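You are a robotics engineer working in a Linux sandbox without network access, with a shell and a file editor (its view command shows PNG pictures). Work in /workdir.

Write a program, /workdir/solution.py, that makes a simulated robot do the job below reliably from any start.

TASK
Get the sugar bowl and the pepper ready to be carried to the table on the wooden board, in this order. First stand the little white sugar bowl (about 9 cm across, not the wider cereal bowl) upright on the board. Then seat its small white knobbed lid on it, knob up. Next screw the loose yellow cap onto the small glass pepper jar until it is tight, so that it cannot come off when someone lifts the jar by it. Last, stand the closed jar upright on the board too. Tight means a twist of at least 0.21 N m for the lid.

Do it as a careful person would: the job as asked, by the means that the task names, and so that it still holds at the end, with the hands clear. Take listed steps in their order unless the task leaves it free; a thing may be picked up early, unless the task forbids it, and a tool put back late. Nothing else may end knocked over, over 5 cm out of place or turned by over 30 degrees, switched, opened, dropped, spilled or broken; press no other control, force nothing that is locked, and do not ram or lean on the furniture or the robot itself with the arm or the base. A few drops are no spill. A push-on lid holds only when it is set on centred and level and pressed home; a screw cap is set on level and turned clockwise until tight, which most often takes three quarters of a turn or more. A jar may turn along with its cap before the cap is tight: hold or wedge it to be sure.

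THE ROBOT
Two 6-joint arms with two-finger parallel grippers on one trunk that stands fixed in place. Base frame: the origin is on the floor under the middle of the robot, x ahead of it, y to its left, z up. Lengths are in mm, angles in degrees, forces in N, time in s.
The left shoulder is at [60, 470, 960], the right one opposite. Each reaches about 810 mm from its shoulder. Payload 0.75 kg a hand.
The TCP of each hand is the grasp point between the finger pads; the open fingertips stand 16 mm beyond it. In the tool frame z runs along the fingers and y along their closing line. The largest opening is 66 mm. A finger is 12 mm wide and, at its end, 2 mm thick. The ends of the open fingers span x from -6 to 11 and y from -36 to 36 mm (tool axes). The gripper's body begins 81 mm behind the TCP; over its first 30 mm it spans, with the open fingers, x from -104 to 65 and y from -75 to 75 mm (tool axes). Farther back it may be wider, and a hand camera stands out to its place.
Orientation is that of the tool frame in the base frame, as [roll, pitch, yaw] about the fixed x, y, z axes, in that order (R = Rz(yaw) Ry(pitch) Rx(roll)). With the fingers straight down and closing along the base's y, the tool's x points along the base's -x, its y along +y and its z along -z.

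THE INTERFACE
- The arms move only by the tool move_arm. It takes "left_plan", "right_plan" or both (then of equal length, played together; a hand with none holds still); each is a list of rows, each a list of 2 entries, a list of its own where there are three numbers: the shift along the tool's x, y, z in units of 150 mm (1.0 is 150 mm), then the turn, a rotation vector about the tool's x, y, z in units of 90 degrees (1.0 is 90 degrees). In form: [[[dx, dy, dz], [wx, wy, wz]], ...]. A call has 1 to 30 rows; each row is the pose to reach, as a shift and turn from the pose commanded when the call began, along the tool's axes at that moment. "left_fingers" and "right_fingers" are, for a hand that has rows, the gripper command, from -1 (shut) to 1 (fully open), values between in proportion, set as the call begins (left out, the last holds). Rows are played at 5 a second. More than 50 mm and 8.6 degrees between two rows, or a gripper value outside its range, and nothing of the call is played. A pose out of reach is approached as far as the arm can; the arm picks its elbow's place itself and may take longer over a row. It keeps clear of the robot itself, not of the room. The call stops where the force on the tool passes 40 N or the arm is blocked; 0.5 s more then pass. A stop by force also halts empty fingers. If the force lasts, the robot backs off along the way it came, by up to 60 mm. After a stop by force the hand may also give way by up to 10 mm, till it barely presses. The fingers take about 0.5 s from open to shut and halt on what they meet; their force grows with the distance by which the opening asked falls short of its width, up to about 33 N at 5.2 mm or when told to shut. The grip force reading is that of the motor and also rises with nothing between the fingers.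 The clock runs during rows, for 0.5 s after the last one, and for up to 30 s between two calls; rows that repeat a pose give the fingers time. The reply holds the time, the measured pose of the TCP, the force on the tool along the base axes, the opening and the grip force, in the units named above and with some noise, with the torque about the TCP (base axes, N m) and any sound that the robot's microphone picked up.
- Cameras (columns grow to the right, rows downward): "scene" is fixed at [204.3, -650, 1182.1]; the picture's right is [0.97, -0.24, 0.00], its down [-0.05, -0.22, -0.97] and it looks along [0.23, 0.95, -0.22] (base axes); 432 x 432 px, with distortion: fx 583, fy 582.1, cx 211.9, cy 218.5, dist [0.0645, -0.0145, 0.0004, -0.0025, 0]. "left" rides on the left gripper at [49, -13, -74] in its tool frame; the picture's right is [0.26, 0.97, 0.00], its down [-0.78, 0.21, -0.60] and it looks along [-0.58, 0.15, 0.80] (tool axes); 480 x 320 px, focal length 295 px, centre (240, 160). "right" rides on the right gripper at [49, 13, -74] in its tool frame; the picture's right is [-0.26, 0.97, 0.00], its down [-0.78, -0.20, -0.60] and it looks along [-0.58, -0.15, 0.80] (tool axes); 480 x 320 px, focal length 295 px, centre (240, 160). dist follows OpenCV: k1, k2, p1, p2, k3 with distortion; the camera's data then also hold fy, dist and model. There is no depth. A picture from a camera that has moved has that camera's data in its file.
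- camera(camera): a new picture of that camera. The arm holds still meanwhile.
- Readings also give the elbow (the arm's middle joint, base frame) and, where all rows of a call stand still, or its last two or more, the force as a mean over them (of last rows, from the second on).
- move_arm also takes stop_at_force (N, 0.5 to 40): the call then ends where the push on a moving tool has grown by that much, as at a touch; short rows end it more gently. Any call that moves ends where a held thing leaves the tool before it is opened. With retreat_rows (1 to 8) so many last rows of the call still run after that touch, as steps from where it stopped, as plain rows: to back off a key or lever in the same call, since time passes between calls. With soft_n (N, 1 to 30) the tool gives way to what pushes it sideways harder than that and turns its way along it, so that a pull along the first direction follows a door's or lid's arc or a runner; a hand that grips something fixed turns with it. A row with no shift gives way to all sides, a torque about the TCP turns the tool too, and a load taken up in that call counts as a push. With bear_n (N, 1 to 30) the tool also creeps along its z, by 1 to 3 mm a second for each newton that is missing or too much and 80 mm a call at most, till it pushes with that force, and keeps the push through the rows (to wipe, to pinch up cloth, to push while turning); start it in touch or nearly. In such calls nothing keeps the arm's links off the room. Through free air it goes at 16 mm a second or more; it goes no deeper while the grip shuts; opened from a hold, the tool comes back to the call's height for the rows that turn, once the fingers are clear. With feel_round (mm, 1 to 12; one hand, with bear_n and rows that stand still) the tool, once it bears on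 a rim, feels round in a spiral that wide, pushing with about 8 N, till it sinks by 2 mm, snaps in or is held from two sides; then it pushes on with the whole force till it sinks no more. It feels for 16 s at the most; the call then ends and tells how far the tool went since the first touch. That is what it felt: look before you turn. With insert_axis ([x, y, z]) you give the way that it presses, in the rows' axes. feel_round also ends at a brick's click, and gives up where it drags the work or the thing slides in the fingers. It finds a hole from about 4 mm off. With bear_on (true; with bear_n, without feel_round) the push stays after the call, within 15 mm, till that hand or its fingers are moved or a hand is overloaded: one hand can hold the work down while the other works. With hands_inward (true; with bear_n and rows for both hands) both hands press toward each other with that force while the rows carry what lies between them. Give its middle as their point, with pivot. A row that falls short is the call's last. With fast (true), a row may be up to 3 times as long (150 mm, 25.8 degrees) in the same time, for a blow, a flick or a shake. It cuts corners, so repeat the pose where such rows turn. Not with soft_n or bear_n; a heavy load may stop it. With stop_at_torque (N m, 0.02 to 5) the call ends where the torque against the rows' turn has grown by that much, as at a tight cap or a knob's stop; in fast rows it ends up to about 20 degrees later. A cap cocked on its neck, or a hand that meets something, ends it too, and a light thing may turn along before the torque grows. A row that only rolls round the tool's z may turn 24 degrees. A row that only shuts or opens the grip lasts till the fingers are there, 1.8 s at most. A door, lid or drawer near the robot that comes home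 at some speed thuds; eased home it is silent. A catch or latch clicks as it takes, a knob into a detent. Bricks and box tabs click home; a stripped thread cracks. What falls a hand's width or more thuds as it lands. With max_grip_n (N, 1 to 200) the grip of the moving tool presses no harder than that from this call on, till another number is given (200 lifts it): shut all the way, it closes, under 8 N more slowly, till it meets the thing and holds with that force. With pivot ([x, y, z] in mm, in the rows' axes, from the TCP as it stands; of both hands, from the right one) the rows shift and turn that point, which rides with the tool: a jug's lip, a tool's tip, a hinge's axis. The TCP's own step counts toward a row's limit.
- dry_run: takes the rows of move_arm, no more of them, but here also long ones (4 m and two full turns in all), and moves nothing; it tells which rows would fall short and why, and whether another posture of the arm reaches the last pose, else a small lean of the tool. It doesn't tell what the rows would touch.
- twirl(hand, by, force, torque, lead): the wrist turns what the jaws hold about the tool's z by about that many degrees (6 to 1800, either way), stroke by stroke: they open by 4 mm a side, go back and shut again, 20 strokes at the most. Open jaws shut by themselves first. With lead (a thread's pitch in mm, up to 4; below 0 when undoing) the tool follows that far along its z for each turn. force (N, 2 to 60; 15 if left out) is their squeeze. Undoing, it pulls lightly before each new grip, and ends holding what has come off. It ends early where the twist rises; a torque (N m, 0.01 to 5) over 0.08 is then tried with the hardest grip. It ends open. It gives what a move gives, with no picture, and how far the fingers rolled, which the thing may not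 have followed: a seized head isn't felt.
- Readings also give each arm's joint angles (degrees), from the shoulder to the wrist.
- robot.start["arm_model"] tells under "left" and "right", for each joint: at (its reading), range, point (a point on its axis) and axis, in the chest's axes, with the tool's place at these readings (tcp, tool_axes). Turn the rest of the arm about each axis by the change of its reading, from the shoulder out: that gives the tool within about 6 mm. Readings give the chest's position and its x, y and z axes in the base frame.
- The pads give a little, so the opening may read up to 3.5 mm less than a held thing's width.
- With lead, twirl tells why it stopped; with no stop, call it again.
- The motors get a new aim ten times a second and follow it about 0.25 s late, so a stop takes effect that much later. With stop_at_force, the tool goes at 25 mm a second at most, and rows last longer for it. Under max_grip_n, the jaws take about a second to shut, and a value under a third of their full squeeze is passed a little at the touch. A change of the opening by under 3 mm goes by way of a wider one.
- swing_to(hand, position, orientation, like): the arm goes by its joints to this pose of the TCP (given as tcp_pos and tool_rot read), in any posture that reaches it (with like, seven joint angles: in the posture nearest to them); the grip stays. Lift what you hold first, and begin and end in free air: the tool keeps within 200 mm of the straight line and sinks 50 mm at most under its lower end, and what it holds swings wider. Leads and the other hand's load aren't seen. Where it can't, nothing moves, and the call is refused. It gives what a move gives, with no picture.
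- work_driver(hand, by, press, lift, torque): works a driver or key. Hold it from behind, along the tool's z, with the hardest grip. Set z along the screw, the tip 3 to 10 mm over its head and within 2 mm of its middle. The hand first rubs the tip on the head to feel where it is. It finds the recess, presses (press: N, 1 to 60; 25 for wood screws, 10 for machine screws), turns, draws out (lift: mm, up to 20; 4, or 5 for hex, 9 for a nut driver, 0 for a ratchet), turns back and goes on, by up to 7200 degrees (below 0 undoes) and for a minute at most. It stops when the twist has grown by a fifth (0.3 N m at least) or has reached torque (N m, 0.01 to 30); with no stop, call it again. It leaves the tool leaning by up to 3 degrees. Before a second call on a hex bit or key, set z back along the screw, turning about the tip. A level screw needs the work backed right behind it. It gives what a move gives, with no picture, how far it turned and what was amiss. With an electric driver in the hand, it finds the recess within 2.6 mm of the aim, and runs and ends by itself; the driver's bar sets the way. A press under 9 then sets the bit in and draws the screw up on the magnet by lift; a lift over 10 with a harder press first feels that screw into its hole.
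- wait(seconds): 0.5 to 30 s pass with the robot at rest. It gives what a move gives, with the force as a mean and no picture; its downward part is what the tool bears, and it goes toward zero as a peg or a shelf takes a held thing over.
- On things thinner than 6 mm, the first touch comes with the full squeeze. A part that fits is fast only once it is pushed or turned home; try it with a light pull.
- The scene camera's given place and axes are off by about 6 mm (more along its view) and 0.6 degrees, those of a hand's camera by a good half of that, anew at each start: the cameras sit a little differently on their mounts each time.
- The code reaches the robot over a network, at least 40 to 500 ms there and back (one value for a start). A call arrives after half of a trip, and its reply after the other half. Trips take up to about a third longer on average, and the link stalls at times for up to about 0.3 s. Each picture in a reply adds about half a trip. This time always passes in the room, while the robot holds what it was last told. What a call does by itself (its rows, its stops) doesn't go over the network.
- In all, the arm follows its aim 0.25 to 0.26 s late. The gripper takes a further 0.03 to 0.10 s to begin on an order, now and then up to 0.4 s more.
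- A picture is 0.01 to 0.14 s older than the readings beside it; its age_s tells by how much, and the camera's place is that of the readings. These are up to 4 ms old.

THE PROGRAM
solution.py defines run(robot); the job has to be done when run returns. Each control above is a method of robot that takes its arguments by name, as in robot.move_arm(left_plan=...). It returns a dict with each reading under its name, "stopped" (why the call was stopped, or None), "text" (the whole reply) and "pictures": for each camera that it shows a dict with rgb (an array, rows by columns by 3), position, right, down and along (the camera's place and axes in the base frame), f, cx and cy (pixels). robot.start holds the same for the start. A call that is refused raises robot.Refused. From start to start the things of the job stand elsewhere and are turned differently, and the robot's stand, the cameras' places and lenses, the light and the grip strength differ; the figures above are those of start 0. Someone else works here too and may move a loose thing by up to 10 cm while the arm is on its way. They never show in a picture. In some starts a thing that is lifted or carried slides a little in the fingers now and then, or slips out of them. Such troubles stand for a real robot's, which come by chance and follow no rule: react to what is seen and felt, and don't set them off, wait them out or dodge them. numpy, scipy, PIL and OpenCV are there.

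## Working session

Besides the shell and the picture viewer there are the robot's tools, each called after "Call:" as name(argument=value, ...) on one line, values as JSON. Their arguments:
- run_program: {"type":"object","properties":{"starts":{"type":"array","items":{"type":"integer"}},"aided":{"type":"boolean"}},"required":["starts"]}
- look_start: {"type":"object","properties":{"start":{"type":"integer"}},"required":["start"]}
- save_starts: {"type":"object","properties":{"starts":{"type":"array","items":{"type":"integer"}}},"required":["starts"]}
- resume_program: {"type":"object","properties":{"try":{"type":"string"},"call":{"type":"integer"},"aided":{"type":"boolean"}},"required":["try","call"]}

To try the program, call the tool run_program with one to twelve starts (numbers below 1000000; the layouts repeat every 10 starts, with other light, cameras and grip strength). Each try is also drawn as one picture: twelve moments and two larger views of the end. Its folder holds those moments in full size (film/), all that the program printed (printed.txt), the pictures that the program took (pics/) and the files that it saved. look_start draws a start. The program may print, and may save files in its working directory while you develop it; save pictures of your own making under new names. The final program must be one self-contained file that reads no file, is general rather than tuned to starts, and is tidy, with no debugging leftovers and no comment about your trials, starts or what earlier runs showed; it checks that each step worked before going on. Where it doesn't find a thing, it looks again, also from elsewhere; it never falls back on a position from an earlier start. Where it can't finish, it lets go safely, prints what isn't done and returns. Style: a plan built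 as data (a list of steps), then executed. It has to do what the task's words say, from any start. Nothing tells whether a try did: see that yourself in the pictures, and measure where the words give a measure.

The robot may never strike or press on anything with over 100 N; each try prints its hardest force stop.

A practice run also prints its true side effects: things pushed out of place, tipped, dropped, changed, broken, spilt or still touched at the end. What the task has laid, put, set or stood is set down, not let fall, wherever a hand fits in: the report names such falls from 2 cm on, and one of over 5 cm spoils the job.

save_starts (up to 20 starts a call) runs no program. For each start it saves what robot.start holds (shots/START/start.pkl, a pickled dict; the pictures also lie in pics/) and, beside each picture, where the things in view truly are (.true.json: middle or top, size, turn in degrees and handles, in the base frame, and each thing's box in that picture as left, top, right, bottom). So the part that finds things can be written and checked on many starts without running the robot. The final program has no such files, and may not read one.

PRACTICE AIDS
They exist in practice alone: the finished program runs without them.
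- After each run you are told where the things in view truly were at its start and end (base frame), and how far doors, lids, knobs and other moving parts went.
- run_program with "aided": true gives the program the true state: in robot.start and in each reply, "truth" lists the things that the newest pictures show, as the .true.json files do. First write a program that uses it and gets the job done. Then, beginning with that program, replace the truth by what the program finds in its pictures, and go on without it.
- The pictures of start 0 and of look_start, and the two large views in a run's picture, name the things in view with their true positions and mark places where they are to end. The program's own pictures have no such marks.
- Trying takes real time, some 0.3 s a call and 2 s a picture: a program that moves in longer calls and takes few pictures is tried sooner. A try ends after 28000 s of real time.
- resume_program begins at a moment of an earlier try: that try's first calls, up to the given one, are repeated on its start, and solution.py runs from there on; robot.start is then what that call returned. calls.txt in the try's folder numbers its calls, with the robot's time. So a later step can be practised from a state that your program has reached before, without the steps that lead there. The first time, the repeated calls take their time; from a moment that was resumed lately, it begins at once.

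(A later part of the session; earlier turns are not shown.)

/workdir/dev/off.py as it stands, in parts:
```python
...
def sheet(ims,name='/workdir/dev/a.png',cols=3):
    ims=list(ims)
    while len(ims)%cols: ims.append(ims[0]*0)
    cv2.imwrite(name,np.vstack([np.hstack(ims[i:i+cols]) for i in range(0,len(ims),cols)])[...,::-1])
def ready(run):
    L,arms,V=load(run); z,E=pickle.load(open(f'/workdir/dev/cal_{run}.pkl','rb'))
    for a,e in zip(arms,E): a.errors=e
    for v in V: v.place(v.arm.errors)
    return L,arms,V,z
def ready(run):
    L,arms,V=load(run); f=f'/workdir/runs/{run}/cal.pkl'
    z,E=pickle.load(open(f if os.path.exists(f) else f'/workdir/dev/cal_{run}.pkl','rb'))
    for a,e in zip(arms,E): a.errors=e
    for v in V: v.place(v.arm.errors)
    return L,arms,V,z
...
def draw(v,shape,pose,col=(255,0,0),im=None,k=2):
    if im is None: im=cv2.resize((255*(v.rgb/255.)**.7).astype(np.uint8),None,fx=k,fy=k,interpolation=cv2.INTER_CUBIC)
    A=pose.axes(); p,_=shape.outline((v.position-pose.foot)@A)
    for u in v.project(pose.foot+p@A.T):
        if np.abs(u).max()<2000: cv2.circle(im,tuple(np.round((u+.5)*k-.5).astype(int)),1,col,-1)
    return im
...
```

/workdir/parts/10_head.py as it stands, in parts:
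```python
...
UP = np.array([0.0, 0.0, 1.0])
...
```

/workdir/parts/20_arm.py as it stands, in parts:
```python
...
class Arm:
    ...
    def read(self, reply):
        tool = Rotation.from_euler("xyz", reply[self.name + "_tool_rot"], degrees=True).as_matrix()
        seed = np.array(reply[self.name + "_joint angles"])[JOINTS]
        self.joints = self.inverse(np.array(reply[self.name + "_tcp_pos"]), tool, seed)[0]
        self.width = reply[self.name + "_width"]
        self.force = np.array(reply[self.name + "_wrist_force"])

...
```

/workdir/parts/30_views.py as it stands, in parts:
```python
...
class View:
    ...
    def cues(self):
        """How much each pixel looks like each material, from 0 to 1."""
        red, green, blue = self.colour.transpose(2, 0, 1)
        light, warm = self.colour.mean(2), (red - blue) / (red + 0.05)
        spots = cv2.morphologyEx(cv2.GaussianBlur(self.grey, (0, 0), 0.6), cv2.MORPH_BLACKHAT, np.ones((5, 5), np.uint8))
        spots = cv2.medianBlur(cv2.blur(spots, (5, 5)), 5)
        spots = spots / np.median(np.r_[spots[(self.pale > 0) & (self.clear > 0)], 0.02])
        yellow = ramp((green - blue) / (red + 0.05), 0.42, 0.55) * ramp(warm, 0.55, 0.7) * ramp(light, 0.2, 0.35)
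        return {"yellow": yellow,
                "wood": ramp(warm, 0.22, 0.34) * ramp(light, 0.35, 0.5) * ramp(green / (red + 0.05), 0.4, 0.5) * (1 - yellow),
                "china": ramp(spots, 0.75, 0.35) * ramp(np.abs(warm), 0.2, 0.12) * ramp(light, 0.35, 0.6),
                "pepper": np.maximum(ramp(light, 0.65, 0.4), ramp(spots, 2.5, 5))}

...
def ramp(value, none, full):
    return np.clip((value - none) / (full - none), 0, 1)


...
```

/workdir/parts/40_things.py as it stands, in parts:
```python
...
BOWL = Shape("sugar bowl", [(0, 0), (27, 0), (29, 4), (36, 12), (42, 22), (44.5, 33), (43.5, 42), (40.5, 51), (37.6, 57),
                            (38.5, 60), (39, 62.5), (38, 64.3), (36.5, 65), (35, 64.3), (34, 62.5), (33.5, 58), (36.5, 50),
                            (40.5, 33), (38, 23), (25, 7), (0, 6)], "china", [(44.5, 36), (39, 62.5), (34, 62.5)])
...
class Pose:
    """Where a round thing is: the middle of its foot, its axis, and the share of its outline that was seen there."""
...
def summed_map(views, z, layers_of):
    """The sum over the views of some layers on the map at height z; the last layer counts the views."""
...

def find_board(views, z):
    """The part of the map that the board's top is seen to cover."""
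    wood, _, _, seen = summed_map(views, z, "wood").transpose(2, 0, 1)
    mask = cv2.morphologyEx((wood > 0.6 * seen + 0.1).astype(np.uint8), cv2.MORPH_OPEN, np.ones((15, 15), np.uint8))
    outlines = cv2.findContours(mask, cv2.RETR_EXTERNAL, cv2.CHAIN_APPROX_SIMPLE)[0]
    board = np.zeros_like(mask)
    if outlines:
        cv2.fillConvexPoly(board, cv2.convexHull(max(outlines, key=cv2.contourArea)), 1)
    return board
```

```bash
cd /workdir && cat runs/010_start2/notes.txt; echo; cat runs/010_start5/notes.txt
```

```text
gauge [ 0.  -2.6 -1.4] level 848.4350672146567
take sugar bowl tilt 25.0 shift [-1.7  0.8  0. ] match 0.44
      truth sugar bowl est-true [-1.1  0.9  0.4] tilt est/true 0.0 0 true [448.0, -17.0, 882.0] yaw -91.0
take sugar bowl tilt 25.0 shift [-0.9 -0.2  0. ] match 0.48
      truth sugar bowl est-true [-0.3 -0.1  0.4] tilt est/true 0.0 0 true [448.0, -17.0, 882.0] yaw -91.0
  at grasp [ 0.2 -0.9 -0.2]
  width 5.2 moved by grip [-0.3 -1.  -1.6]
  in hand sugar bowl shift [6.7 0.5 1.3] axis [-4.2 -2.3 57.1] match 0.3 width 5.2
      truth sugar bowl est-true [ 0.  -0.6 -5.1] tilt est/true 4.8 9 true [452.0, -19.0, 895.0] yaw -94.0
  carry cost [86, 82, 68, 61, 59, 56, 59, 60, 86, 121, 128] 33
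  in hand sugar bowl shift [5.1 4.8 2.2] axis [-2.6 -5.6 57. ] match 0.4 width 5.2
      truth sugar bowl est-true [ 3.5 -0.6 -2.9] tilt est/true 6.1 9 true [466.0, 313.0, 916.0] yaw -64.0
  over [ 0.1 -0.   6.5] [ 5.2 -0.7 -8.2]
  down [ 0.1 -1.2  2.1] [-1.7  0.7  3.3]
  down [ 0.7 -1.7 -1.1] [-13.2   4.    2.3]
bowl [1.  1.1 0. ] 0.30625
      truth sugar bowl est-true [ 3.  -0.1  0.4] tilt est/true 0.0 0 true [463.0, 311.0, 904.0] yaw -65.0
bowl [3.3 1.3 0. ] 0.4897959183673469
      truth sugar bowl est-true [5.3 0.1 0.4] tilt est/true 0.0 0 true [463.0, 311.0, 904.0] yaw -65.0
bowl [0.6 0.7 0. ] 0.28620689655172415
      truth sugar bowl est-true [ 2.6 -0.4  0.4] tilt est/true 0.0 0 true [463.0, 311.0, 904.0] yaw -65.0
take sugar bowl's lid tilt 10.0 shift [ 0.3 -0.6  0. ] match 0.83
      truth sugar bowl's lid est-true [ 0.1  0.3 -0.1] tilt est/true 0.0 0 true [344.0, -11.0, 868.0] yaw 178.0
take sugar bowl's lid tilt 10.0 shift [ 0.  -0.2  0. ] match 0.74
      truth sugar bowl's lid est-true [-0.2  0.8 -0.1] tilt est/true 0.0 0 true [344.0, -11.0, 868.0] yaw 178.0
  at grasp [-0.7 -1.  -0.7]
  width 18.7 moved by grip [0.4 0.3 0.2]
  in hand sugar bowl's lid shift [-1.8 -0.5  0.7] axis [-0.1 -0.1 57.3] match 0.62 width 18.7
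      truth sugar bowl's lid est-true [-0.9  1.9  0.4] tilt est/true 0.2 1 true [344.0, -10.0, 876.0] yaw 178.0
  carry cost [153, 153, 152, 151, 149, 147, 148, 150, 151, 152, 152] 34
  call 78 move_arm ['stopped in row 10 (left hand): the held thing left the tool; the commanded pose is now the measured one']

gauge [ 3.5  2.3 -0.1] level 849.7467302681788
take sugar bowl tilt 35.0 shift [-0.3  0.5  0. ] match 0.39
      truth sugar bowl est-true [-0.2  0.6  0.4] tilt est/true 0.0 0 true [500.0, 0.0, 882.0] yaw 90.0
take sugar bowl tilt 35.0 shift [-0.6  0.8  0. ] match 0.47
      truth sugar bowl est-true [-0.5  0.8  0.4] tilt est/true 0.0 0 true [500.0, 0.0, 882.0] yaw 90.0
  at grasp [ 0.1  1.2 -0.7]
  width 6.0 moved by grip [ 1.5 -0.8 -0.8]
  in hand sugar bowl shift [7.7 2.6 1.2] axis [-2.8 -3.9 57.1] match 0.32 width 6.0
      truth sugar bowl est-true [ 3.2 -3.  -5.7] tilt est/true 4.8 9 true [503.0, 2.0, 899.0] yaw 90.0
  carry cost [68, 66, 64, 62, 60, 58, 89, 120, 128, 134, 138] 31
  in hand sugar bowl shift [0.9 0.9 2.2] axis [-3.9  0.1 57.2] match 0.49 width 5.7
      truth sugar bowl est-true [-0.8  0.2 -1.4] tilt est/true 3.9 7 true [462.0, 309.0, 917.0] yaw 114.0
  over [0.2 0.  5.8] [-13.9   6.2  -5.1]
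  down [ 2.4 -1.  -0. ] [ 2.6 -1.8  5. ]
  down [ 2.2 -0.9 -0.5] [14.5 -7.3 -0.5]
bowl [3.5 0.3 0. ] 0.4939759036144578
      truth sugar bowl est-true [-1.1  0.6  0.4] tilt est/true 0.0 0 true [467.0, 308.0, 904.0] yaw 113.0
bowl [3.5 0.4 0. ] 0.44375
      truth sugar bowl est-true [-1.1  0.7  0.4] tilt est/true 0.0 0 true [467.0, 308.0, 904.0] yaw 113.0
bowl [3.4 0.3 0. ] 0.4325153374233129
      truth sugar bowl est-true [-1.2  0.6  0.4] tilt est/true 0.0 0 true [467.0, 308.0, 904.0] yaw 113.0
take sugar bowl's lid tilt 10.0 shift [0.1 0.3 0. ] match 0.87
      truth sugar bowl's lid est-true [ 0.4  0.  -0.1] tilt est/true 0.0 0 true [351.0, 3.0, 868.0] yaw -175.0
take sugar bowl's lid tilt 10.0 shift [0.1 0.  0. ] match 0.89
      truth sugar bowl's lid est-true [ 0.3 -0.2 -0.1] tilt est/true 0.0 0 true [351.0, 3.0, 868.0] yaw -175.0
  at grasp [ 0.5  0.5 -0. ]
  width 18.8 moved by grip [ 0.1  0.1 -0.3]
  in hand sugar bowl's lid shift [0.3 1.1 0.6] axis [-0.1 -0.5 57.3] match 0.71 width 18.8
      truth sugar bowl's lid est-true [0.2 0.3 0. ] tilt est/true 0.5 1 true [351.0, 5.0, 876.0] yaw -175.0
  carry cost [155, 154, 153, 152, 151, 149, 151, 152, 153, 153, 154] 33
  in hand sugar bowl's lid shift [-0.   0.   0.2] axis [-0.4  0.2 57.3] match 0.7 width 18.8
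      truth sugar bowl's lid est-true [-1.3  0.2  0.9] tilt est/true 0.4 0 true [466.0, 311.0, 963.0] yaw -139.0
  over [-0.1  0.5  5.7] [ 0.5 -0.2 -4.6]
  down [ 2.8  0.1 -0.3] [ 6.9 -1.4 15.5]
  down [ 1.8  1.  -0.7] [ 7.  -1.8 13.8]
lid [2.  0.5 1.2] [ 0.9  0.  57.3] 0.7948717948717948
      truth sugar bowl's lid est-true [-1.   0.2  1. ] tilt est/true 0.9 0 true [469.0, 309.0, 948.0] yaw -138.0
  call 99 move_arm ["stopped in row 2 (left hand): the force on the tool changed by as much as was asked; the commanded pose now lies on the row's line, as far along as the tool got"]
tilt 90 tcp over board 74.59719703447945 87.99007021466036 stopped in row 2 (left hand): the force on the tool changed by as much as was asked; the commanded pose now lies on the row's line, as far along as the tool got [-4.1  1.2 -0.7]
  call 105 move_arm ["stopped in row 17 (left hand): the force on the tool changed by as much as was asked; the commanded pose now lies on the row's line, as far along as the tool got"]
tilt 80 tcp over board 49.68990764064063 80.13155307674779 stopped in row 17 (left hand): the force on the tool changed by as much as was asked; the commanded pose now lies on the row's line, as far along as the tool got [ 1.7 -0.9 -3.9]
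  call 111 move_arm ["stopped in row 4 (left hand): the force on the tool changed by as much as was asked; the commanded pose now lies on the row's line, as far along as the tool got"]
tilt 70 tcp over board 70.33169688227883 67.40691382700987 stopped in row 4 (left hand): the force on the tool changed by as much as was asked; the commanded pose now lies on the row's line, as far along as the tool got [ 2.1 -0.6 -2.8]
```

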